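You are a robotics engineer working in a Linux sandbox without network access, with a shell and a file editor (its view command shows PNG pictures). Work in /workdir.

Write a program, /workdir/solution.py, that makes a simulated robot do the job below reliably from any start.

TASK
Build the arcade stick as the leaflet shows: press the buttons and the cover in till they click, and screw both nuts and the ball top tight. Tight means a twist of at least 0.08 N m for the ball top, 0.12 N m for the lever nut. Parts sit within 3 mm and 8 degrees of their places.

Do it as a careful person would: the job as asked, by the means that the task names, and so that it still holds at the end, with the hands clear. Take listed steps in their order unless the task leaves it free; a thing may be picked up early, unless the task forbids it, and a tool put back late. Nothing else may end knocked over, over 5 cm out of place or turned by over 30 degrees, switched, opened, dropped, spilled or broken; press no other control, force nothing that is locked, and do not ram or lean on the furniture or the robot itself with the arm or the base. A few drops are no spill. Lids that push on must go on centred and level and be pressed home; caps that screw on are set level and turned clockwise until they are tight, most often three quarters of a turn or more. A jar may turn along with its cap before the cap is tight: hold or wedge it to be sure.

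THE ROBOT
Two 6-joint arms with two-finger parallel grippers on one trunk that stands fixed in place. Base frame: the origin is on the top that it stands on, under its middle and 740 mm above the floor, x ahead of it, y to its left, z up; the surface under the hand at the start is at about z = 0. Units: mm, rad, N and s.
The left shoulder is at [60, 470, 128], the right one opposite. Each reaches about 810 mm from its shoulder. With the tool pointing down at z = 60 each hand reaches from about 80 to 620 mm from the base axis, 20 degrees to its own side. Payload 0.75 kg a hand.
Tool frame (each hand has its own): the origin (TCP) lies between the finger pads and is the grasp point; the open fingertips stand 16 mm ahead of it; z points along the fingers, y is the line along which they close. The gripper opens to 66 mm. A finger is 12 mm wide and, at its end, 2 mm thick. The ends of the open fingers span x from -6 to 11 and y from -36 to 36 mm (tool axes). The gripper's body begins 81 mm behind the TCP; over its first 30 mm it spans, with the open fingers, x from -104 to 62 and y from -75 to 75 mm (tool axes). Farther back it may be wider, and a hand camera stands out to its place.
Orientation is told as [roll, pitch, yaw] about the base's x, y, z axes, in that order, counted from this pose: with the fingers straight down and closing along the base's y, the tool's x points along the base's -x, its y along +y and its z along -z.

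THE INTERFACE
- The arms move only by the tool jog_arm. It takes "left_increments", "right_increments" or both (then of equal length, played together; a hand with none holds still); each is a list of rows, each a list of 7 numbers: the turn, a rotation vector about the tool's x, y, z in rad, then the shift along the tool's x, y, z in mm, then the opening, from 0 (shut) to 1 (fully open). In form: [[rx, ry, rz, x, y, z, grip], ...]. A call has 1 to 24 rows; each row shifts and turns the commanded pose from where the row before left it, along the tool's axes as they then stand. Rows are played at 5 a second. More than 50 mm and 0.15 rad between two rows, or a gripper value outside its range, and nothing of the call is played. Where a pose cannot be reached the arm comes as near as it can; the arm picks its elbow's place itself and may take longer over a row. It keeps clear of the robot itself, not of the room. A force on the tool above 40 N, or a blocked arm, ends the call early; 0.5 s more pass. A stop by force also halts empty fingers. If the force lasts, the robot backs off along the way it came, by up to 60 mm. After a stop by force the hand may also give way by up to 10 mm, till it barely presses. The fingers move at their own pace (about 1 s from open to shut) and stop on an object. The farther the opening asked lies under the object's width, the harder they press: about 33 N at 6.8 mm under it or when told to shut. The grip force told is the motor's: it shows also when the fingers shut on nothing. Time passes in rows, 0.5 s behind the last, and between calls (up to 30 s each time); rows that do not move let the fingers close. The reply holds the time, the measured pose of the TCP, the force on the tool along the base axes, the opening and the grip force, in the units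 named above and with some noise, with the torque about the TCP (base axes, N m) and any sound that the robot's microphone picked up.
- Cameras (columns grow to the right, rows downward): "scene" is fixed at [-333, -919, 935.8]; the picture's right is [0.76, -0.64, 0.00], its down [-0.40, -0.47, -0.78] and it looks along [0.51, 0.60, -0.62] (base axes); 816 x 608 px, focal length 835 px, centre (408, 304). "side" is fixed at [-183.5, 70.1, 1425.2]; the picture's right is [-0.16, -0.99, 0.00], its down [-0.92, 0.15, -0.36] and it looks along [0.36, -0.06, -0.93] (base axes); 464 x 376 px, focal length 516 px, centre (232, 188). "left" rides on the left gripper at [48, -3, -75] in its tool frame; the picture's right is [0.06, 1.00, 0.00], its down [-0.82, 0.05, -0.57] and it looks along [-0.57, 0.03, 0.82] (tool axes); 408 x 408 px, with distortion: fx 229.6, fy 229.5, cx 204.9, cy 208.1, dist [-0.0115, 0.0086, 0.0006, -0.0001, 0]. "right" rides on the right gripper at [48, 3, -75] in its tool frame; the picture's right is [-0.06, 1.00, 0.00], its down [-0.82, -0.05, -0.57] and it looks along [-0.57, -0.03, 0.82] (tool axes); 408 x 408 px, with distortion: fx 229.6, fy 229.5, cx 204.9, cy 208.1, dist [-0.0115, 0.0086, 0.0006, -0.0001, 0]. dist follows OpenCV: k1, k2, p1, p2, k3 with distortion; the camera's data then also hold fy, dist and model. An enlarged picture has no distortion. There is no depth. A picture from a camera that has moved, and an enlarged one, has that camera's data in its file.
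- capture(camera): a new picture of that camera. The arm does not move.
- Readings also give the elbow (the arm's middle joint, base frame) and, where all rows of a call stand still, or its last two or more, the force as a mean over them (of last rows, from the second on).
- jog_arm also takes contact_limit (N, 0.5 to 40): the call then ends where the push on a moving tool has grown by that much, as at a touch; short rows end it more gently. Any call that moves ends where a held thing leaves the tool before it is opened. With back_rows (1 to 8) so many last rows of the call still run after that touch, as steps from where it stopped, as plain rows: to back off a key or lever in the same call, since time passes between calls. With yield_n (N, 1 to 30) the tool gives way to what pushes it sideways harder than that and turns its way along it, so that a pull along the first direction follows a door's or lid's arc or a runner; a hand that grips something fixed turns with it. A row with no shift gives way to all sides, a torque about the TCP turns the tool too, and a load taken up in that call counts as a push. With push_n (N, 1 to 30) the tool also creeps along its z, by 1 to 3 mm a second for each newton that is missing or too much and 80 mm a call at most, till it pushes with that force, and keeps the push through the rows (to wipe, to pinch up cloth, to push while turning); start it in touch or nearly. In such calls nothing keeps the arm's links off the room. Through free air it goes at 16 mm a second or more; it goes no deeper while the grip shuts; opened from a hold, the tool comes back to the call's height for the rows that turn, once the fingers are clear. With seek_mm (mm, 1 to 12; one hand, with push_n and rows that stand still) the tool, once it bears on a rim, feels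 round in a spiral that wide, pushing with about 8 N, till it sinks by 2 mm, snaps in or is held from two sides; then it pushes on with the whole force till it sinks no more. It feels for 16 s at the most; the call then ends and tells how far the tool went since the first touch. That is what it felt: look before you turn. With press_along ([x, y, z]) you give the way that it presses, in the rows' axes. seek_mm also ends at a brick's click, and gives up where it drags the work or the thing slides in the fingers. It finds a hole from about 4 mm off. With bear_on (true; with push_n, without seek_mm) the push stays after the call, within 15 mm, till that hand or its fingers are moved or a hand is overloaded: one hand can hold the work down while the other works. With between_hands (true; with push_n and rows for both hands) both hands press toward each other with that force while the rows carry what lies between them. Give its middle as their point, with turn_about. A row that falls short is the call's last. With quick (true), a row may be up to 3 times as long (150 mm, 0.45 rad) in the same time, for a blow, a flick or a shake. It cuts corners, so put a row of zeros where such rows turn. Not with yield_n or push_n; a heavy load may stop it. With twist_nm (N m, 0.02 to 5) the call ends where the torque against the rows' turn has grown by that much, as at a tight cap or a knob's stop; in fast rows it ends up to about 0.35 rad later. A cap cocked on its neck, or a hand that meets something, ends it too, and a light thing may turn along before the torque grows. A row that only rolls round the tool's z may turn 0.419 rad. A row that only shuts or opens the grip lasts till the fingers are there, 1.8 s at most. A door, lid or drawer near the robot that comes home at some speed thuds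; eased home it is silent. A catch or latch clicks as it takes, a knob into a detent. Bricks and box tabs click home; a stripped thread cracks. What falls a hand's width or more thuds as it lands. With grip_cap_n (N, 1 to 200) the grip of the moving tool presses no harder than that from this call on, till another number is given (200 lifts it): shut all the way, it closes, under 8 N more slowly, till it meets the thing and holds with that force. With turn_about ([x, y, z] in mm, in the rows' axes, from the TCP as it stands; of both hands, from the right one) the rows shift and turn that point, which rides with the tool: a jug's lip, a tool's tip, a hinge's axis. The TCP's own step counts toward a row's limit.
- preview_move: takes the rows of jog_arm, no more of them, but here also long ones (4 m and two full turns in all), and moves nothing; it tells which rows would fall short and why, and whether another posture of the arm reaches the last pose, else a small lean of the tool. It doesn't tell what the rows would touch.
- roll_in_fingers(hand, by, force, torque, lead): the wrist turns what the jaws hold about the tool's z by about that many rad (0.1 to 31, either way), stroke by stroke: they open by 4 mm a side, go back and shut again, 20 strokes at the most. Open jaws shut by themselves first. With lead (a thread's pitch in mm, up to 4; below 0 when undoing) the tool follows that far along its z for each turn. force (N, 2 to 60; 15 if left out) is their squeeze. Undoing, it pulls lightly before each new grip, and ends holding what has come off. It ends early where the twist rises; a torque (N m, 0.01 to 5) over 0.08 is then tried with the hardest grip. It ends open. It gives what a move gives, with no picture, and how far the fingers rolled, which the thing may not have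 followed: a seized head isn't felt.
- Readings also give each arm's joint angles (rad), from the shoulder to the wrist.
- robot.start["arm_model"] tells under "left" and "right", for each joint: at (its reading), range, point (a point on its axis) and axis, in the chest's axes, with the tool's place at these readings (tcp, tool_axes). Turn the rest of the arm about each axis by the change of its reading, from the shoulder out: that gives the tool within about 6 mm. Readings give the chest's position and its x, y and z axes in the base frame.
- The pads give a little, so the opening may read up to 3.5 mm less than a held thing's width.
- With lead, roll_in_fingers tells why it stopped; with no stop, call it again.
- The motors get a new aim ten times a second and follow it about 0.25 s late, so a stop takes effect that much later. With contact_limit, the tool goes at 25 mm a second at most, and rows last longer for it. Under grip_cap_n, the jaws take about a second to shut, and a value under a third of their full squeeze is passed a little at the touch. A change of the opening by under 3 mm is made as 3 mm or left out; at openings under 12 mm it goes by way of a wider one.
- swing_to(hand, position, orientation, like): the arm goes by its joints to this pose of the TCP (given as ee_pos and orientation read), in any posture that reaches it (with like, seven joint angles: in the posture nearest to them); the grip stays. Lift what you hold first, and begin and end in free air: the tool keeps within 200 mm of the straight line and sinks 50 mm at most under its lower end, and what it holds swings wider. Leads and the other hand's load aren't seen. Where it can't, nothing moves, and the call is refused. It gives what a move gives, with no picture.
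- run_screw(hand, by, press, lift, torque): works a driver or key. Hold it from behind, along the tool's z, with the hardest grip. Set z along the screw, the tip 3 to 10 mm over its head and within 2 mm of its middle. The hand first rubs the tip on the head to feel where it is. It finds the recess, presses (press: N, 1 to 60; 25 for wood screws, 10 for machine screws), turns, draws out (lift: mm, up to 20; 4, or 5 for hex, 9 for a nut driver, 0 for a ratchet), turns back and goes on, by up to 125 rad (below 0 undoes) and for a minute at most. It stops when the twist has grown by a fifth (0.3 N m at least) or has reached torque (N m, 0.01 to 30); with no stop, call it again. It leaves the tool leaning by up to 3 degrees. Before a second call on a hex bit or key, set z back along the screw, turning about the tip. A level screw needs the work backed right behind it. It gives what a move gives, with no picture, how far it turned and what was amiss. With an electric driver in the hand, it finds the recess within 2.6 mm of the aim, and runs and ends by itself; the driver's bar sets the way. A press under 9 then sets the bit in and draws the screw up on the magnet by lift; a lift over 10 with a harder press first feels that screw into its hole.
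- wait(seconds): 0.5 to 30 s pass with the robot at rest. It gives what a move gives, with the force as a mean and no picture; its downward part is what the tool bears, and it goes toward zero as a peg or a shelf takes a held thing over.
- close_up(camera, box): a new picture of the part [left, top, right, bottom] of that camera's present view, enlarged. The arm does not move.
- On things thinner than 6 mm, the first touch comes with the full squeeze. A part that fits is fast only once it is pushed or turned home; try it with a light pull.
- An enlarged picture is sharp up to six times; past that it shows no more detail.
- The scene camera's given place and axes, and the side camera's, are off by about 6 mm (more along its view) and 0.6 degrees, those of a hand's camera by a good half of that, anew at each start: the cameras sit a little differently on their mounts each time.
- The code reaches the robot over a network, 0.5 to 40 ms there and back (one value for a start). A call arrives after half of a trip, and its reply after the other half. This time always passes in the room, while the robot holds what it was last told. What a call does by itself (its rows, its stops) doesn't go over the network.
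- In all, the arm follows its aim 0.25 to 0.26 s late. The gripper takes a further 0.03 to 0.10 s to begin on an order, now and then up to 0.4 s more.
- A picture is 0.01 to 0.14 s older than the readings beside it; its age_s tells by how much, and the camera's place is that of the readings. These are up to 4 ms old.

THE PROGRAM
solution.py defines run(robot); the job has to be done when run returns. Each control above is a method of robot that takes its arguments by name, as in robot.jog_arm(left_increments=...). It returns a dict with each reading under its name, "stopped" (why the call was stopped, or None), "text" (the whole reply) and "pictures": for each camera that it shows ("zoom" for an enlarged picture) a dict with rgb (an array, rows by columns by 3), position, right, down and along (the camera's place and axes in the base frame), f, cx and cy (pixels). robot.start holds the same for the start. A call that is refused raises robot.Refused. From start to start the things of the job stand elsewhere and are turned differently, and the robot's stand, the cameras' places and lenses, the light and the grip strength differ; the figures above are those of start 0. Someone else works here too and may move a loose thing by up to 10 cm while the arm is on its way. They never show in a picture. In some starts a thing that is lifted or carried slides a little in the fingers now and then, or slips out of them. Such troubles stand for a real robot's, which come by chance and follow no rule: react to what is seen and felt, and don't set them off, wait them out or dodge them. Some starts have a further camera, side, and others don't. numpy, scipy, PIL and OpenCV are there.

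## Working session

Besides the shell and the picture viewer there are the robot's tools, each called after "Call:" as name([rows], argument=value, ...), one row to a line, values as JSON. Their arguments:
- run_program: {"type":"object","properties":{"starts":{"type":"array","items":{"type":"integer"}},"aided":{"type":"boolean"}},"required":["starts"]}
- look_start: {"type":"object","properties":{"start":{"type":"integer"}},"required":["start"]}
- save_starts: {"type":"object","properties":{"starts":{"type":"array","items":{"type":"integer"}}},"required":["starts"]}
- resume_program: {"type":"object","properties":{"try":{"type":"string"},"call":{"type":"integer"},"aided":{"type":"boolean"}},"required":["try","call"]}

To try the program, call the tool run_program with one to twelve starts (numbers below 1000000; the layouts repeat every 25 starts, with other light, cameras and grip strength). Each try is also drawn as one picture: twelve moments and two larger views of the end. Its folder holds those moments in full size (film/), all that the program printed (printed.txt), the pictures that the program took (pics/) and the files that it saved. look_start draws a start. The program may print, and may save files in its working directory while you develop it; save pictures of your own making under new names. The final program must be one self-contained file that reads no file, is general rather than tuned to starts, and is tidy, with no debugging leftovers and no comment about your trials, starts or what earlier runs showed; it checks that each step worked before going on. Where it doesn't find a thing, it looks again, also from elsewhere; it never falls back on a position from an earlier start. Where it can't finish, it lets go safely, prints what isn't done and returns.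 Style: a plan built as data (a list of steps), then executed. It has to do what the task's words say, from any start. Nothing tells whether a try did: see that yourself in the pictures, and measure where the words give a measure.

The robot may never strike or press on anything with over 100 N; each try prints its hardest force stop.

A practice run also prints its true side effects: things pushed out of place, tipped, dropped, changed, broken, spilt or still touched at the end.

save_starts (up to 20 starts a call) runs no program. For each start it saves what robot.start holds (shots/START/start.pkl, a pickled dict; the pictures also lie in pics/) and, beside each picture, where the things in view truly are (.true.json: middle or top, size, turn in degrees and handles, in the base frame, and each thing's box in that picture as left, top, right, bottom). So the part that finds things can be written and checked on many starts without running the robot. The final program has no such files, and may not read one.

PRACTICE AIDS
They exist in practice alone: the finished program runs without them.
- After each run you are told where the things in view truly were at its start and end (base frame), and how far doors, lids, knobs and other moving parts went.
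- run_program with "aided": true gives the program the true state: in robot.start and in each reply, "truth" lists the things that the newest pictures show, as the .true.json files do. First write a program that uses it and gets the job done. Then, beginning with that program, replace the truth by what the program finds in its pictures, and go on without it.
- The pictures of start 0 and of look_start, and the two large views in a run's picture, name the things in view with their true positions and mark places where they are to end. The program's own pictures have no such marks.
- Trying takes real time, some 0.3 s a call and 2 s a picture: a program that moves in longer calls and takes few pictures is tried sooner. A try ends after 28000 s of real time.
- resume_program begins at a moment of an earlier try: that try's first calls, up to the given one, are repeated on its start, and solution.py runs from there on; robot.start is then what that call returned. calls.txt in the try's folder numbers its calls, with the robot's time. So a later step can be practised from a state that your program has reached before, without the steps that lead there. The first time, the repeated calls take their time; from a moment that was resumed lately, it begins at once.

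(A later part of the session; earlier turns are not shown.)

Call:
run_program(starts=[205,211,201,203,213,214,221,200,202,204,206,207])

```text
start 205: the program ran to its end; ended at 1411 s after 879 calls; force stops 0; side effects: none; picture: runs/046_start205/film.png
truly, at the start (base frame, mm): arcade stick case middle [275.0, -15.0, 29.0], turned -90.0 degrees; lever unit middle [242.0, 334.0, 39.0], turned -89.0 degrees; shaft sleeve middle [435.0, 97.0, 16.0], turned -161.0 degrees; dust disc middle [265.0, 447.0, 5.0], turned 165.0 degrees; encoder board middle [288.0, 228.0, 11.0], turned -89.0 degrees; large push button middle [284.0, -310.0, 17.0], turned -90.0 degrees; large push button middle [412.0, -121.0, 13.0], turned 101.0 degrees; large push button middle [345.0, -370.0, 17.0], turned -143.0 degrees; large push button middle [209.0, -349.0, 17.0], turned 129.0 degrees; large push button middle [418.0, -366.0, 17.0], turned -76.0 degrees; large push button middle [346.0, -310.0, 17.0], turned -90.0 degrees; large push button middle [205.0, -259.0, 17.0], turned 119.0 degrees; large push button middle [438.0, -491.0, 13.0], turned 125.0 degrees; small push button middle [137.0, -120.0, 13.0], turned 113.0 degrees; small push button middle [284.0, -248.0, 17.0], turned -90.0 degrees; small push button middle [219.0, -452.0, 13.0], turned 115.0 degrees
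truly, at the end (base frame, mm): arcade stick case middle [275.0, -15.0, 29.0], turned -90.0 degrees; lever unit middle [248.0, 77.0, 58.0], turned 91.0 degrees; shaft sleeve middle [248.0, 77.0, 68.0], turned 120.0 degrees; dust disc middle [249.0, 77.0, 57.0], turned -105.0 degrees; encoder board middle [336.0, 68.0, 34.0], turned -90.0 degrees; large push button middle [258.0, -9.0, 46.0], turned 31.0 degrees; large push button middle [217.0, -9.0, 46.0], turned 101.0 degrees; large push button middle [270.0, -50.0, 46.0], turned 83.0 degrees; large push button middle [229.0, -50.0, 46.0], turned -33.0 degrees; large push button middle [229.0, -91.0, 46.0], turned 136.0 degrees; large push button middle [270.0, -91.0, 46.0], turned 168.0 degrees; large push button middle [223.0, -132.0, 46.0], turned 29.0 degrees; large push button middle [264.0, -132.0, 46.0], turned 64.0 degrees; small push button middle [338.0, -131.0, 46.0], turned 69.0 degrees; small push button middle [337.0, -49.0, 46.0], turned -149.0 degrees; small push button middle [337.0, -90.0, 46.0], turned 84.0 degrees
135 map off: {}
879 The arcade stick is built.

start 211: the program ran to its end; ended at 1393 s after 855 calls; force stops 0; side effects: none; picture: runs/046_start211/film.png
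truly, at the start (base frame, mm): arcade stick case middle [275.0, 35.0, 29.0], turned -90.0 degrees; lever unit middle [232.0, 393.0, 39.0], turned 169.0 degrees; shaft sleeve middle [515.0, 292.0, 16.0], turned 86.0 degrees; dust disc middle [145.0, 342.0, 5.0], turned 90.0 degrees; encoder board middle [272.0, 278.0, 11.0], turned -34.0 degrees; large push button middle [284.0, -260.0, 17.0], turned -90.0 degrees; large push button middle [487.0, -242.0, 13.0], turned 22.0 degrees; large push button middle [396.0, -418.0, 13.0], turned -115.0 degrees; large push button middle [409.0, -305.0, 17.0], turned 45.0 degrees; large push button middle [138.0, -50.0, 13.0], turned 70.0 degrees; large push button middle [346.0, -260.0, 17.0], turned -90.0 degrees; large push button middle [480.0, -308.0, 13.0], turned -84.0 degrees; large push button middle [57.0, -248.0, 13.0], turned -9.0 degrees; small push button middle [416.0, -54.0, 13.0], turned -81.0 degrees; small push button middle [284.0, -198.0, 17.0], turned -90.0 degrees; small push button middle [268.0, -306.0, 17.0], turned -1.0 degrees
truly, at the end (base frame, mm): arcade stick case middle [277.0, 36.0, 29.0], turned -90.0 degrees; lever unit middle [251.0, 128.0, 58.0], turned -91.0 degrees; shaft sleeve middle [251.0, 128.0, 68.0], turned 100.0 degrees; dust disc middle [252.0, 127.0, 57.0], turned -167.0 degrees; encoder board middle [338.0, 118.0, 34.0], turned 90.0 degrees; large push button middle [260.0, 43.0, 46.0], turned 14.0 degrees; large push button middle [219.0, 43.0, 46.0], turned -101.0 degrees; large push button middle [271.0, 1.0, 46.0], turned 133.0 degrees; large push button middle [230.0, 2.0, 46.0], turned -150.0 degrees; large push button middle [271.0, -40.0, 46.0], turned -7.0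 degrees; large push button middle [230.0, -39.0, 46.0], turned 105.0 degrees; large push button middle [264.0, -80.0, 46.0], turned -162.0 degrees; large push button middle [223.0, -80.0, 46.0], turned 125.0 degrees; small push button middle [338.0, -81.0, 46.0], turned 51.0 degrees; small push button middle [338.0, 1.0, 46.0], turned -167.0 degrees; small push button middle [338.0, -40.0, 46.0], turned -76.0 degrees
135 map off: {}
855 The arcade stick is built.

start 201: the program ran to its end; ended at 1782 s after 1158 calls; force stops 0; side effects: none; picture: runs/046_start201/film.png
truly, at the start (base frame, mm): arcade stick case middle [275.0, -15.0, 29.0], turned -90.0 degrees; lever unit middle [257.0, 348.0, 39.0], turned -90.0 degrees; shaft sleeve middle [356.0, 318.0, 20.0], turned 54.0 degrees; dust disc middle [475.0, 250.0, 5.0], turned -165.0 degrees; encoder board middle [301.0, 242.0, 11.0], turned -90.0 degrees; large push button middle [284.0, -310.0, 17.0], turned -90.0 degrees; large push button middle [368.0, -248.0, 17.0], turned 135.0 degrees; large push button middle [238.0, -394.0, 17.0], turned 27.0 degrees; large push button middle [387.0, -397.0, 17.0], turned -77.0 degrees; large push button middle [108.0, -120.0, 13.0], turned 88.0 degrees; large push button middle [346.0, -310.0, 17.0], turned -90.0 degrees; large push button middle [206.0, -281.0, 17.0], turned -27.0 degrees; large push button middle [408.0, -326.0, 17.0], turned -172.0 degrees; small push button middle [41.0, -335.0, 13.0], turned -17.0 degrees; small push button middle [284.0, -248.0, 17.0], turned -90.0 degrees; small push button middle [425.0, -96.0, 13.0], turned 53.0 degrees
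truly, at the end (base frame, mm): arcade stick case middle [274.0, -13.0, 29.0], turned -90.0 degrees; lever unit middle [247.0, 79.0, 58.0], turned 90.0 degrees; shaft sleeve middle [246.0, 79.0, 68.0], turned -174.0 degrees; dust disc middle [246.0, 80.0, 57.0], turned -77.0 degrees; encoder board middle [336.0, 70.0, 34.0], turned -90.0 degrees; large push button middle [257.0, -7.0, 46.0], turned 29.0 degrees; large push button middle [216.0, -7.0, 46.0], turned -106.0 degrees; large push button middle [228.0, -48.0, 46.0], turned -51.0 degrees; large push button middle [269.0, -48.0, 46.0], turned 57.0 degrees; large push button middle [228.0, -89.0, 46.0], turned -135.0 degrees; large push button middle [269.0, -89.0, 46.0], turned 166.0 degrees; large push button middle [221.0, -130.0, 46.0], turned -113.0 degrees; large push button middle [262.0, -130.0, 46.0], turned 83.0 degrees; small push button middle [336.0, -130.0, 46.0], turned -167.0 degrees; small push button middle [336.0, -48.0, 46.0], turned -150.0 degrees; small push button middle [336.0, -89.0, 46.0], turned -36.0 degrees
135 map off: {}
237 Trying again: the cover does not go onto its seat
1158 The arcade stick is built.

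start 203: the program ran to its end; ended at 1543 s after 938 calls; force stops 0; side effects: none; picture: runs/046_start203/film.png
truly, at the start (base frame, mm): arcade stick case middle [260.0, -22.0, 29.0], turned -87.0 degrees; lever unit middle [217.0, 442.0, 35.0], turned -90.0 degrees; shaft sleeve middle [521.0, 398.0, 16.0], turned -179.0 degrees; dust disc middle [288.0, 358.0, 9.0], turned 95.0 degrees; encoder board middle [290.0, 232.0, 11.0], turned -90.0 degrees; large push button middle [284.0, -310.0, 17.0], turned -90.0 degrees; large push button middle [417.0, -106.0, 13.0], turned 114.0 degrees; large push button middle [63.0, -324.0, 13.0], turned -21.0 degrees; large push button middle [506.0, -398.0, 13.0], turned 151.0 degrees; large push button middle [247.0, -466.0, 13.0], turned 43.0 degrees; large push button middle [346.0, -310.0, 17.0], turned -90.0 degrees; large push button middle [381.0, -458.0, 13.0], turned -21.0 degrees; large push button middle [422.0, -168.0, 13.0], turned 18.0 degrees; small push button middle [236.0, -343.0, 17.0], turned -146.0 degrees; small push button middle [284.0, -248.0, 17.0], turned -90.0 degrees; small push button middle [415.0, -276.0, 17.0], turned 89.0 degrees
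truly, at the end (base frame, mm): arcade stick case middle [257.0, -21.0, 29.0], turned -86.0 degrees; lever unit middle [225.0, 68.0, 58.0], turned 94.0 degrees; shaft sleeve middle [225.0, 68.0, 68.0], turned -86.0 degrees; dust disc middle [225.0, 68.0, 57.0], turned -141.0 degrees; encoder board middle [312.0, 66.0, 34.0], turned -86.0 degrees; large push button middle [240.0, -17.0, 46.0], turned 35.0 degrees; large push button middle [199.0, -20.0, 46.0], turned -137.0 degrees; large push button middle [214.0, -60.0, 46.0], turned 87.0 degrees; large push button middle [255.0, -57.0, 46.0], turned 64.0 degrees; large push button middle [217.0, -101.0, 46.0], turned -87.0 degrees; large push button middle [258.0, -97.0, 46.0], turned 170.0 degrees; large push button middle [254.0, -139.0, 46.0], turned -93.0 degrees; large push button middle [213.0, -142.0, 46.0], turned 158.0 degrees; small push button middle [328.0, -133.0, 46.0], turned 147.0 degrees; small push button middle [322.0, -51.0, 46.0], turned -146.0 degrees; small push button middle [325.0, -92.0, 46.0], turned 79.0 degrees
135 map off: {}
267 Trying again: the white button has moved
938 The arcade stick is built.

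start 213: the program ran to its end; ended at 1600 s after 983 calls; force stops 0; side effects: none; picture: runs/046_start213/film.png
truly, at the start (base frame, mm): arcade stick case middle [275.0, -15.0, 29.0], turned -90.0 degrees; lever unit middle [249.0, 332.0, 39.0], turned -91.0 degrees; shaft sleeve middle [401.0, 74.0, 16.0], turned 143.0 degrees; dust disc middle [402.0, 283.0, 9.0], turned 14.0 degrees; encoder board middle [292.0, 226.0, 11.0], turned -91.0 degrees; large push button middle [284.0, -310.0, 17.0], turned -90.0 degrees; large push button middle [211.0, -460.0, 13.0], turned 41.0 degrees; large push button middle [409.0, -71.0, 13.0], turned -88.0 degrees; large push button middle [346.0, -248.0, 17.0], turned -90.0 degrees; large push button middle [424.0, -368.0, 17.0], turned -74.0 degrees; large push button middle [346.0, -310.0, 17.0], turned -90.0 degrees; large push button middle [552.0, -292.0, 13.0], turned -11.0 degrees; large push button middle [207.0, -390.0, 17.0], turned -1.0 degrees; small push button middle [76.0, -118.0, 13.0], turned -33.0 degrees; small push button middle [284.0, -248.0, 17.0], turned -90.0 degrees; small push button middle [497.0, -301.0, 13.0], turned 107.0 degrees
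truly, at the end (base frame, mm): arcade stick case middle [273.0, -12.0, 29.0], turned -90.0 degrees; lever unit middle [246.0, 79.0, 58.0], turned 90.0 degrees; dust disc middle [245.0, 80.0, 57.0], turned 135.0 degrees; encoder board middle [333.0, 70.0, 34.0], turned -90.0 degrees; large push button middle [256.0, -7.0, 46.0], turned 31.0 degrees; large push button middle [215.0, -7.0, 46.0], turned -149.0 degrees; large push button middle [227.0, -48.0, 46.0], turned -58.0 degrees; large push button middle [268.0, -48.0, 46.0], turned 119.0 degrees; large push button middle [228.0, -89.0, 46.0], turned 153.0 degrees; large push button middle [269.0, -89.0, 46.0], turned 165.0 degrees; large push button middle [262.0, -130.0, 46.0], turned -28.0 degrees; large push button middle [221.0, -130.0, 46.0], turned -166.0 degrees; small push button middle [336.0, -129.0, 46.0], turned -80.0 degrees; small push button middle [335.0, -47.0, 46.0], turned -149.0 degrees; small push button middle [336.0, -88.0, 46.0], turned 61.0 degrees; bay cover middle [334.0, 70.0, 49.0], turned 90.0 degrees
135 map off: {'red button': 3, 'ball top': 0}
341 Trying again: the red button is no longer where it was
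373 Trying again: the fingers do not get round the red button
758 Trying again: something is in the way of the nut
983 The arcade stick is built.

start 214: the program ran to its end; ended at 1451 s after 887 calls; force stops 0; side effects: none; picture: runs/046_start214/film.png
truly, at the start (base frame, mm): arcade stick case middle [252.0, 1.0, 29.0], turned -94.0 degrees; lever unit middle [217.0, 354.0, 39.0], turned -171.0 degrees; shaft sleeve middle [484.0, 369.0, 16.0], turned -73.0 degrees; dust disc middle [314.0, 196.0, 9.0], turned -168.0 degrees; encoder board middle [566.0, 297.0, 7.0], turned -142.0 degrees; large push button middle [284.0, -310.0, 17.0], turned -90.0 degrees; large push button middle [426.0, -317.0, 17.0], turned 60.0 degrees; large push button middle [98.0, -291.0, 13.0], turned -37.0 degrees; large push button middle [503.0, -344.0, 13.0], turned -144.0 degrees; large push button middle [209.0, -322.0, 17.0], turned 82.0 degrees; large push button middle [346.0, -310.0, 17.0], turned -90.0 degrees; large push button middle [156.0, -313.0, 13.0], turned -1.0 degrees; large push button middle [272.0, -453.0, 13.0], turned 145.0 degrees; small push button middle [89.0, -135.0, 13.0], turned 156.0 degrees; small push button middle [284.0, -248.0, 17.0], turned -90.0 degrees; small push button middle [422.0, -137.0, 13.0], turned 31.0 degrees
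truly, at the end (base frame, mm): arcade stick case middle [251.0, 2.0, 29.0], turned -94.0 degrees; lever unit middle [232.0, 95.0, 58.0], turned -94.0 degrees; shaft sleeve middle [232.0, 95.0, 68.0], turned 36.0 degrees; dust disc middle [232.0, 95.0, 57.0], turned 53.0 degrees; encoder board middle [320.0, 79.0, 34.0], turned 86.0 degrees; large push button middle [235.0, 10.0, 46.0], turned 27.0 degrees; large push button middle [194.0, 13.0, 46.0], turned -139.0 degrees; large push button middle [203.0, -29.0, 46.0], turned 49.0 degrees; large push button middle [244.0, -32.0, 46.0], turned 108.0 degrees; large push button middle [200.0, -70.0, 46.0], turned -56.0 degrees; large push button middle [240.0, -73.0, 46.0], turned 161.0 degrees; large push button middle [190.0, -110.0, 46.0], turned -111.0 degrees; large push button middle [230.0, -113.0, 46.0], turned 126.0 degrees; small push button middle [307.0, -78.0, 46.0], turned 33.0 degrees; small push button middle [310.0, -37.0, 46.0], turned -155.0 degrees; small push button middle [304.0, -119.0, 46.0], turned -167.0 degrees
135 map off: {}
887 The arcade stick is built.

start 221: the program ran to its end; ended at 1687 s after 1055 calls; force stops 1, the hardest at 40 N; side effects: none; picture: runs/046_start221/film.png
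truly, at the start (base frame, mm): arcade stick case middle [269.0, -30.0, 29.0], turned -89.0 degrees; lever unit middle [222.0, 337.0, 39.0], turned -101.0 degrees; shaft sleeve middle [236.0, 151.0, 16.0], turned -68.0 degrees; dust disc middle [534.0, 250.0, 5.0], turned -7.0 degrees; encoder board middle [599.0, 334.0, 7.0], turned -121.0 degrees; large push button middle [284.0, -310.0, 17.0], turned -90.0 degrees; large push button middle [413.0, -223.0, 17.0], turned 87.0 degrees; large push button middle [200.0, -396.0, 17.0], turned -142.0 degrees; large push button middle [491.0, -263.0, 13.0], turned 30.0 degrees; large push button middle [409.0, -63.0, 13.0], turned 110.0 degrees; large push button middle [346.0, -310.0, 17.0], turned -90.0 degrees; large push button middle [406.0, -276.0, 17.0], turned -86.0 degrees; large push button middle [376.0, -461.0, 13.0], turned 155.0 degrees; small push button middle [303.0, -397.0, 17.0], turned -155.0 degrees; small push button middle [284.0, -248.0, 17.0], turned -90.0 degrees; small push button middle [510.0, -373.0, 13.0], turned 96.0 degrees
truly, at the end (base frame, mm): arcade stick case middle [267.0, -33.0, 29.0], turned -90.0 degrees; lever unit middle [241.0, 58.0, 58.0], turned 90.0 degrees; shaft sleeve middle [242.0, 58.0, 68.0], turned 159.0 degrees; dust disc middle [241.0, 58.0, 57.0], turned 23.0 degrees; encoder board middle [328.0, 48.0, 34.0], turned 90.0 degrees; large push button middle [250.0, -27.0, 46.0], turned 33.0 degrees; large push button middle [209.0, -27.0, 46.0], turned 164.0 degrees; large push button middle [221.0, -68.0, 46.0], turned 67.0 degrees; large push button middle [262.0, -68.0, 46.0], turned 29.0 degrees; large push button middle [221.0, -109.0, 46.0], turned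 157.0 degrees; large push button middle [262.0, -109.0, 46.0], turned 166.0 degrees; large push button middle [214.0, -150.0, 46.0], turned -147.0 degrees; large push button middle [255.0, -150.0, 46.0], turned 81.0 degrees; small push button middle [329.0, -150.0, 46.0], turned 68.0 degrees; small push button middle [329.0, -109.0, 46.0], turned -165.0 degrees; small push button middle [329.0, -68.0, 46.0], turned 66.0 degrees
135 map off: {}
663 Trying again: the right hand did not get where it was sent
669 Trying again: the case is not where it was
674 Trying again: the right hand did not get where it was sent
788 Trying again: the fingers have wandered off the nut
1055 The arcade stick is built.

start 200: the program ran to its end; ended at 1565 s after 982 calls; force stops 0; side effects: none; picture: runs/046_start200/film.png
truly, at the start (base frame, mm): arcade stick case middle [252.0, -15.0, 29.0], turned -89.0 degrees; lever unit middle [278.0, 341.0, 39.0], turned -19.0 degrees; shaft sleeve middle [130.0, 324.0, 16.0], turned 77.0 degrees; dust disc middle [397.0, 357.0, 9.0], turned 13.0 degrees; encoder board middle [589.0, 286.0, 7.0], turned 24.0 degrees; large push button middle [284.0, -310.0, 17.0], turned -90.0 degrees; large push button middle [424.0, 29.0, 13.0], turned -159.0 degrees; large push button middle [233.0, -511.0, 13.0], turned -64.0 degrees; large push button middle [442.0, -487.0, 13.0], turned -73.0 degrees; large push button middle [270.0, -382.0, 17.0], turned -151.0 degrees; large push button middle [346.0, -310.0, 17.0], turned -90.0 degrees; large push button middle [411.0, -180.0, 13.0], turned -135.0 degrees; large push button middle [423.0, -329.0, 17.0], turned 91.0 degrees; small push button middle [124.0,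 -200.0, 13.0], turned 149.0 degrees; small push button middle [284.0, -248.0, 17.0], turned -90.0 degrees; small push button middle [211.0, -312.0, 17.0], turned -130.0 degrees
truly, at the end (base frame, mm): arcade stick case middle [249.0, -13.0, 29.0], turned -88.0 degrees; lever unit middle [220.0, 79.0, 58.0], turned 92.0 degrees; shaft sleeve middle [220.0, 80.0, 68.0], turned -131.0 degrees; dust disc middle [220.0, 80.0, 57.0], turned -149.0 degrees; encoder board middle [309.0, 71.0, 34.0], turned -88.0 degrees; large push button middle [232.0, -7.0, 46.0], turned 10.0 degrees; large push button middle [191.0, -8.0, 46.0], turned 129.0 degrees; large push button middle [204.0, -49.0, 46.0], turned 149.0 degrees; large push button middle [245.0, -48.0, 46.0], turned -158.0 degrees; large push button middle [206.0, -90.0, 46.0], turned 2.0 degrees; large push button middle [247.0, -89.0, 46.0], turned 168.0 degrees; large push button middle [200.0, -131.0, 46.0], turned 1.0 degrees; large push button middle [241.0, -130.0, 46.0], turned 16.0 degrees; small push button middle [312.0, -46.0, 46.0], turned 60.0 degrees; small push button middle [314.0, -87.0, 46.0], turned -163.0 degrees; small push button middle [315.0, -128.0, 46.0], turned -174.0 degrees
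135 map off: {}
304 Trying again: the red button is no longer where it was
812 Trying again: stopped in row 2 (right hand): the held thing left the tool; the commanded pose is now the measured one
982 The arcade stick is built.

start 202: the program ran to its end; ended at 1359 s after 866 calls; force stops 0; side effects: none; picture: runs/046_start202/film.png
truly, at the start (base frame, mm): arcade stick case middle [275.0, 35.0, 29.0], turned -90.0 degrees; lever unit middle [228.0, 417.0, 39.0], turned 44.0 degrees; shaft sleeve middle [491.0, 447.0, 16.0], turned -24.0 degrees; dust disc middle [408.0, 308.0, 9.0], turned -7.0 degrees; encoder board middle [540.0, 335.0, 7.0], turned 8.0 degrees; large push button middle [284.0, -260.0, 17.0], turned -90.0 degrees; large push button middle [427.0, 105.0, 13.0], turned -100.0 degrees; large push button middle [369.0, -437.0, 13.0], turned 17.0 degrees; large push button middle [365.0, -321.0, 17.0], turned 117.0 degrees; large push button middle [222.0, -198.0, 17.0], turned -90.0 degrees; large push button middle [346.0, -260.0, 17.0], turned -90.0 degrees; large push button middle [205.0, -442.0, 13.0], turned -138.0 degrees; large push button middle [89.0, -134.0, 13.0], turned -101.0 degrees; small push button middle [282.0, -436.0, 13.0], turned -102.0 degrees; small push button middle [284.0, -198.0, 17.0], turned -90.0 degrees; small push button middle [70.0, -217.0, 13.0], turned 93.0 degrees
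truly, at the end (base frame, mm): arcade stick case middle [277.0, 35.0, 29.0], turned -90.0 degrees; lever unit middle [251.0, 127.0, 58.0], turned 89.0 degrees; shaft sleeve middle [251.0, 127.0, 68.0], turned 65.0 degrees; dust disc middle [251.0, 126.0, 57.0], turned 97.0 degrees; encoder board middle [339.0, 117.0, 34.0], turned -90.0 degrees; large push button middle [260.0, 41.0, 46.0], turned 15.0 degrees; large push button middle [219.0, 42.0, 46.0], turned 155.0 degrees; large push button middle [271.0, 0.0, 46.0], turned -70.0 degrees; large push button middle [230.0, 1.0, 46.0], turned -76.0 degrees; large push button middle [230.0, -40.0, 46.0], turned 91.0 degrees; large push button middle [271.0, -41.0, 46.0], turned 167.0 degrees; large push button middle [223.0, -81.0, 46.0], turned 89.0 degrees; large push button middle [264.0, -82.0, 46.0], turned 107.0 degrees; small push button middle [338.0, -41.0, 46.0], turned -132.0 degrees; small push button middle [338.0, -82.0, 46.0], turned 179.0 degrees; small push button middle [338.0, 0.0, 46.0], turned -14.0 degrees
135 map off: {}
866 The arcade stick is built.

start 204: the program ran to its end; ended at 1514 s after 924 calls; force stops 0; side effects: none; picture: runs/046_start204/film.png
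truly, at the start (base frame, mm): arcade stick case middle [275.0, -15.0, 29.0], turned -90.0 degrees; lever unit middle [320.0, 357.0, 39.0], turned -18.0 degrees; shaft sleeve middle [564.0, 297.0, 16.0], turned 68.0 degrees; dust disc middle [320.0, 474.0, 5.0], turned 58.0 degrees; encoder board middle [301.0, 242.0, 11.0], turned -90.0 degrees; large push button middle [284.0, -310.0, 17.0], turned -90.0 degrees; large push button middle [420.0, -60.0, 13.0], turned 34.0 degrees; large push button middle [416.0, -265.0, 17.0], turned -54.0 degrees; large push button middle [390.0, -396.0, 17.0], turned -179.0 degrees; large push button middle [107.0, -114.0, 13.0], turned -42.0 degrees; large push button middle [346.0, -310.0, 17.0], turned -90.0 degrees; large push button middle [506.0, -327.0, 13.0], turned 133.0 degrees; large push button middle [230.0, -472.0, 13.0], turned -149.0 degrees; small push button middle [227.0, -383.0, 17.0], turned 155.0 degrees; small push button middle [284.0, -248.0, 17.0], turned -90.0 degrees; small push button middle [413.0, -467.0, 13.0], turned -5.0 degrees
truly, at the end (base frame, mm): arcade stick case middle [274.0, -13.0, 29.0], turned -90.0 degrees; lever unit middle [246.0, 79.0, 58.0], turned 90.0 degrees; shaft sleeve middle [246.0, 79.0, 68.0], turned 109.0 degrees; dust disc middle [246.0, 79.0, 57.0], turned 148.0 degrees; encoder board middle [335.0, 68.0, 34.0], turned -89.0 degrees; large push button middle [257.0, -7.0, 46.0], turned 32.0 degrees; large push button middle [216.0, -8.0, 46.0], turned 154.0 degrees; large push button middle [269.0, -48.0, 46.0], turned -130.0 degrees; large push button middle [228.0, -49.0, 46.0], turned -75.0 degrees; large push button middle [228.0, -90.0, 46.0], turned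 93.0 degrees; large push button middle [269.0, -89.0, 46.0], turned 166.0 degrees; large push button middle [222.0, -131.0, 46.0], turned 1.0 degrees; large push button middle [263.0, -130.0, 46.0], turned 135.0 degrees; small push button middle [337.0, -130.0, 46.0], turned 36.0 degrees; small push button middle [336.0, -89.0, 46.0], turned -165.0 degrees; small push button middle [336.0, -48.0, 46.0], turned -20.0 degrees
135 map off: {}
168 Trying again: the cover has moved
738 Trying again: the nut is not between the fingers
924 The arcade stick is built.

start 206: the program ran to its end; ended at 1465 s after 925 calls; force stops 0; side effects: none; picture: runs/046_start206/film.png
truly, at the start (base frame, mm): arcade stick case middle [269.0, -15.0, 29.0], turned -89.0 degrees; lever unit middle [542.0, 278.0, 35.0], turned 99.0 degrees; shaft sleeve middle [156.0, 287.0, 16.0], turned 171.0 degrees; dust disc middle [372.0, 276.0, 9.0], turned 135.0 degrees; encoder board middle [250.0, 364.0, 11.0], turned 179.0 degrees; large push button middle [284.0, -310.0, 17.0], turned -90.0 degrees; large push button middle [414.0, -456.0, 13.0], turned 3.0 degrees; large push button middle [207.0, -326.0, 17.0], turned -59.0 degrees; large push button middle [98.0, -81.0, 13.0], turned -150.0 degrees; large push button middle [549.0, -265.0, 13.0], turned 70.0 degrees; large push button middle [346.0, -310.0, 17.0], turned -90.0 degrees; large push button middle [354.0, -385.0, 17.0], turned -22.0 degrees; large push button middle [55.0, -316.0, 13.0], turned -160.0 degrees; small push button middle [219.0, -460.0, 13.0], turned -159.0 degrees; small push button middle [284.0, -248.0, 17.0], turned -90.0 degrees; small push button middle [311.0, -466.0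, 13.0], turned 26.0 degrees
truly, at the end (base frame, mm): arcade stick case middle [266.0, -14.0, 29.0], turned -88.0 degrees; lever unit middle [237.0, 77.0, 58.0], turned 91.0 degrees; shaft sleeve middle [237.0, 77.0, 68.0], turned -87.0 degrees; dust disc middle [237.0, 77.0, 57.0], turned -103.0 degrees; encoder board middle [326.0, 69.0, 34.0], turned -88.0 degrees; large push button middle [249.0, -9.0, 46.0], turned 31.0 degrees; large push button middle [208.0, -10.0, 46.0], turned 168.0 degrees; large push button middle [221.0, -50.0, 46.0], turned 136.0 degrees; large push button middle [262.0, -49.0, 46.0], turned -157.0 degrees; large push button middle [222.0, -91.0, 46.0], turned 98.0 degrees; large push button middle [257.0, -131.0, 46.0], turned 173.0 degrees; large push button middle [216.0, -133.0, 46.0], turned 27.0 degrees; small push button middle [331.0, -129.0, 46.0], turned 159.0 degrees; small push button middle [330.0, -88.0, 46.0], turned -163.0 degrees; small push button middle [329.0, -48.0, 46.0], turned 10.0 degrees; bay cover middle [326.0, 69.0, 49.0], turned -88.0 degrees
135 map off: {}
925 The arcade stick is built.

start 207: the program ran to its end; ended at 1529 s after 930 calls; force stops 0; side effects: none; picture: runs/046_start207/film.png
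truly, at the start (base frame, mm): arcade stick case middle [258.0, -8.0, 29.0], turned -90.0 degrees; lever unit middle [273.0, 449.0, 35.0], turned 149.0 degrees; shaft sleeve middle [147.0, 210.0, 16.0], turned -40.0 degrees; dust disc middle [236.0, 319.0, 9.0], turned -70.0 degrees; encoder board middle [301.0, 242.0, 11.0], turned -90.0 degrees; large push button middle [284.0, -310.0, 17.0], turned -90.0 degrees; large push button middle [529.0, -310.0, 13.0], turned -150.0 degrees; large push button middle [231.0, -327.0, 17.0], turned 130.0 degrees; large push button middle [152.0, -313.0, 13.0], turned -3.0 degrees; large push button middle [297.0, -387.0, 17.0], turned -158.0 degrees; large push button middle [346.0, -310.0, 17.0], turned -90.0 degrees; large push button middle [409.0, -346.0, 17.0], turned -21.0 degrees; large push button middle [349.0, -470.0, 13.0], turned 137.0 degrees; small push button middle [235.0, -465.0, 13.0], turned 175.0 degrees; small push button middle [284.0, -248.0, 17.0], turned -90.0 degrees; small push button middle [260.0, -192.0, 13.0], turned -92.0 degrees
truly, at the end (base frame, mm): arcade stick case middle [256.0, -6.0, 29.0], turned -89.0 degrees; lever unit middle [227.0, 87.0, 58.0], turned -89.0 degrees; shaft sleeve middle [228.0, 87.0, 68.0], turned 129.0 degrees; dust disc middle [227.0, 87.0, 57.0], turned 65.0 degrees; encoder board middle [316.0, 78.0, 34.0], turned -89.0 degrees; large push button middle [198.0, -1.0, 46.0], turned 46.0 degrees; large push button middle [239.0, 0.0, 46.0], turned -14.0 degrees; large push button middle [251.0, -41.0, 46.0], turned 12.0 degrees; large push button middle [210.0, -41.0, 46.0], turned 161.0 degrees; large push button middle [211.0, -82.0, 46.0], turned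 -22.0 degrees; large push button middle [252.0, -82.0, 46.0], turned 165.0 degrees; large push button middle [205.0, -123.0, 46.0], turned -172.0 degrees; large push button middle [246.0, -123.0, 46.0], turned 61.0 degrees; small push button middle [318.0, -39.0, 46.0], turned 162.0 degrees; small push button middle [319.0, -80.0, 46.0], turned -157.0 degrees; small push button middle [320.0, -121.0, 46.0], turned 134.0 degrees
135 map off: {}
239 Trying again: the white button has moved
930 The arcade stick is built.
```

```bash
cd /workdir; cp -r src bak/src_run046; python3 dev/final.py; awk '$1>=640 && $1<=680' runs/046_start221/log.txt | cut -c1-170 | head -70; awk '{split($0,a,"] "); split(a[2],b," "); if (b[1]>=655 && b[1]<=680) print substr(a[2],1,330)}' runs/046_start221/trace.txt; grep -n "force" runs/046_start221/trace.txt | cut -c1-400
```

```text
2590 lines; longest 128 ; over 130: 0
642     raw [ 0.57 -0.64 -2.57 -0.05 -0.02  0.  ] 155 265
644     raw [ 0.2  -0.68 -0.9  -0.06  0.06 -0.  ] 184 265
646   width 18.6 [-0.88 -0.66 -3.22] [2.9, 4.2, 10.6]
647     tipped  [ 0.32 -0.54  0.34 -0.36 -0.23 -0.  ] 138 156
647     in hand [ 0.29 -0.49  0.29 -0.01 -0.   -0.  ] 135 157 w 18.6
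647   held [ 3.74  0.   16.95]
652     tipped  [ 0.15 -0.27 -0.47 -0.64 -0.06 -0.  ] 132 157
652     in hand [ 0.08 -0.07 -0.26 -0.   -0.   -0.  ] 126 158 w 18.6
652   held [ 3.74  0.04 17.01]
653     case [-0.34  0.22  0.2   0.14 -0.05 -0.09] 350 483
655     case [ 0.19 -0.23  0.18  0.23 -0.07 -0.07] 237 341
655   off [ 0.31 -0.05  1.93]
656   touch [-0.79 -0.21  4.07] [-1.7, -2.1, -5.2]
657   turned [-0.45 -0.19  2.98] [2.6, 8.7, 2.1]
658   pulled [ 0.11  0.02 -0.09] [0.8, 0.4, 3.5]
659   pulled [-1.1 -0.8  0.2] [5.4, 12.3, -6.1]
660   pulled [-0.99 -0.78  0.1 ] [0.2, 1.8, 1.1]
668     tipped  [ 0.08 -0.1  -2.43 -0.68 -3.07  0.  ] 122 157
668     in hand [-0.32  0.22 -2.1  -0.01 -0.    0.  ] 107 156 w 18.1
668   held [ 4.25 -0.1  18.78]
669     case [ 4.58  1.3   2.43 -0.04 -0.   -0.01] 143 341
680     tipped  [ 0.17 -0.56 -6.41 -1.5   0.2   0.  ] 129 162
680     in hand [ 0.13 -0.18 -6.1  -0.01 -0.   -0.  ] 118 161 w 17.6
680   held [ 4.26 -0.06 24.38]
655 capture {'camera': 'right'}
656 jog_arm right rows=6 p=[277.4, 65.4, 72.3
657 jog_arm right rows=16 p=[283.3, 65.3, 72.2
658 jog_arm right rows=6 p=[283.4, 65.3, 72.1
659 jog_arm right rows=6 p=[282.2, 64.5, 72.4
660 jog_arm right rows=7 p=[282.3, 64.5, 72.3
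661 jog_arm right rows=6 p=[282.3, 64.6, 72.3
662 swing_to right rows=0 p=[282.3, 64.6, 72.3
663 jog_arm right rows=8 p=[283.4, 61.1, 81.3
664 jog_arm right rows=1 p=[283.5, 61.1, 81.3
665 jog_arm right rows=2 p=[282.0, 61.9, 74.3
666 swing_to right rows=0 p=[282.0, 62.0, 74.3
667 jog_arm right rows=6 p=[285.1, 61.2, 96.9
668 close_up {'camera': 'right', 'box': [84, 28, 324, 268]}
669 capture {'camera': 'right'}
670 jog_arm right rows=1 p=[285.2, 61.1, 97.1
671 swing_to right rows=0 p=[283.0, 61.1, 76.3
672 jog_arm right rows=10 p=[274.8, 22.9, 78.5
673 swing_to right rows=0 p=[274.9, 23.1, 78.6
674 jog_arm right rows=23 p=[278.5, 63.0, 83.7
675 jog_arm right rows=1 p=[278.5, 63.1, 83.8
676 jog_arm right rows=2 p=[277.6, 61.6, 83.2
677 swing_to right rows=0 p=[277.4, 61.3, 81.6
678 jog_arm right rows=24 p=[350.1, -205.9, 115.1
679 jog_arm right rows=11 p=[341.8, -260.5, 63.6
680 close_up {'camera': 'right', 'box': [84, 28, 324, 268]}
672:[0.1+5.3s c=974.1] 672 jog_arm right rows=10 p=[274.8, 22.9, 78.5] F=[-7.9, -20.3, -1.4] w=17.8 g=32.8 stop=stopped in row 6 (right hand): the force on the tool passed its limit at 40 N (the readings are from after the stop); the commanded pose is now the measured one ["right joints allow a turn about the tool's z of: [2.094, -3.84]", 'stops so far: 1, the hardest at 40 N', 'stopped in row 6 (
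```

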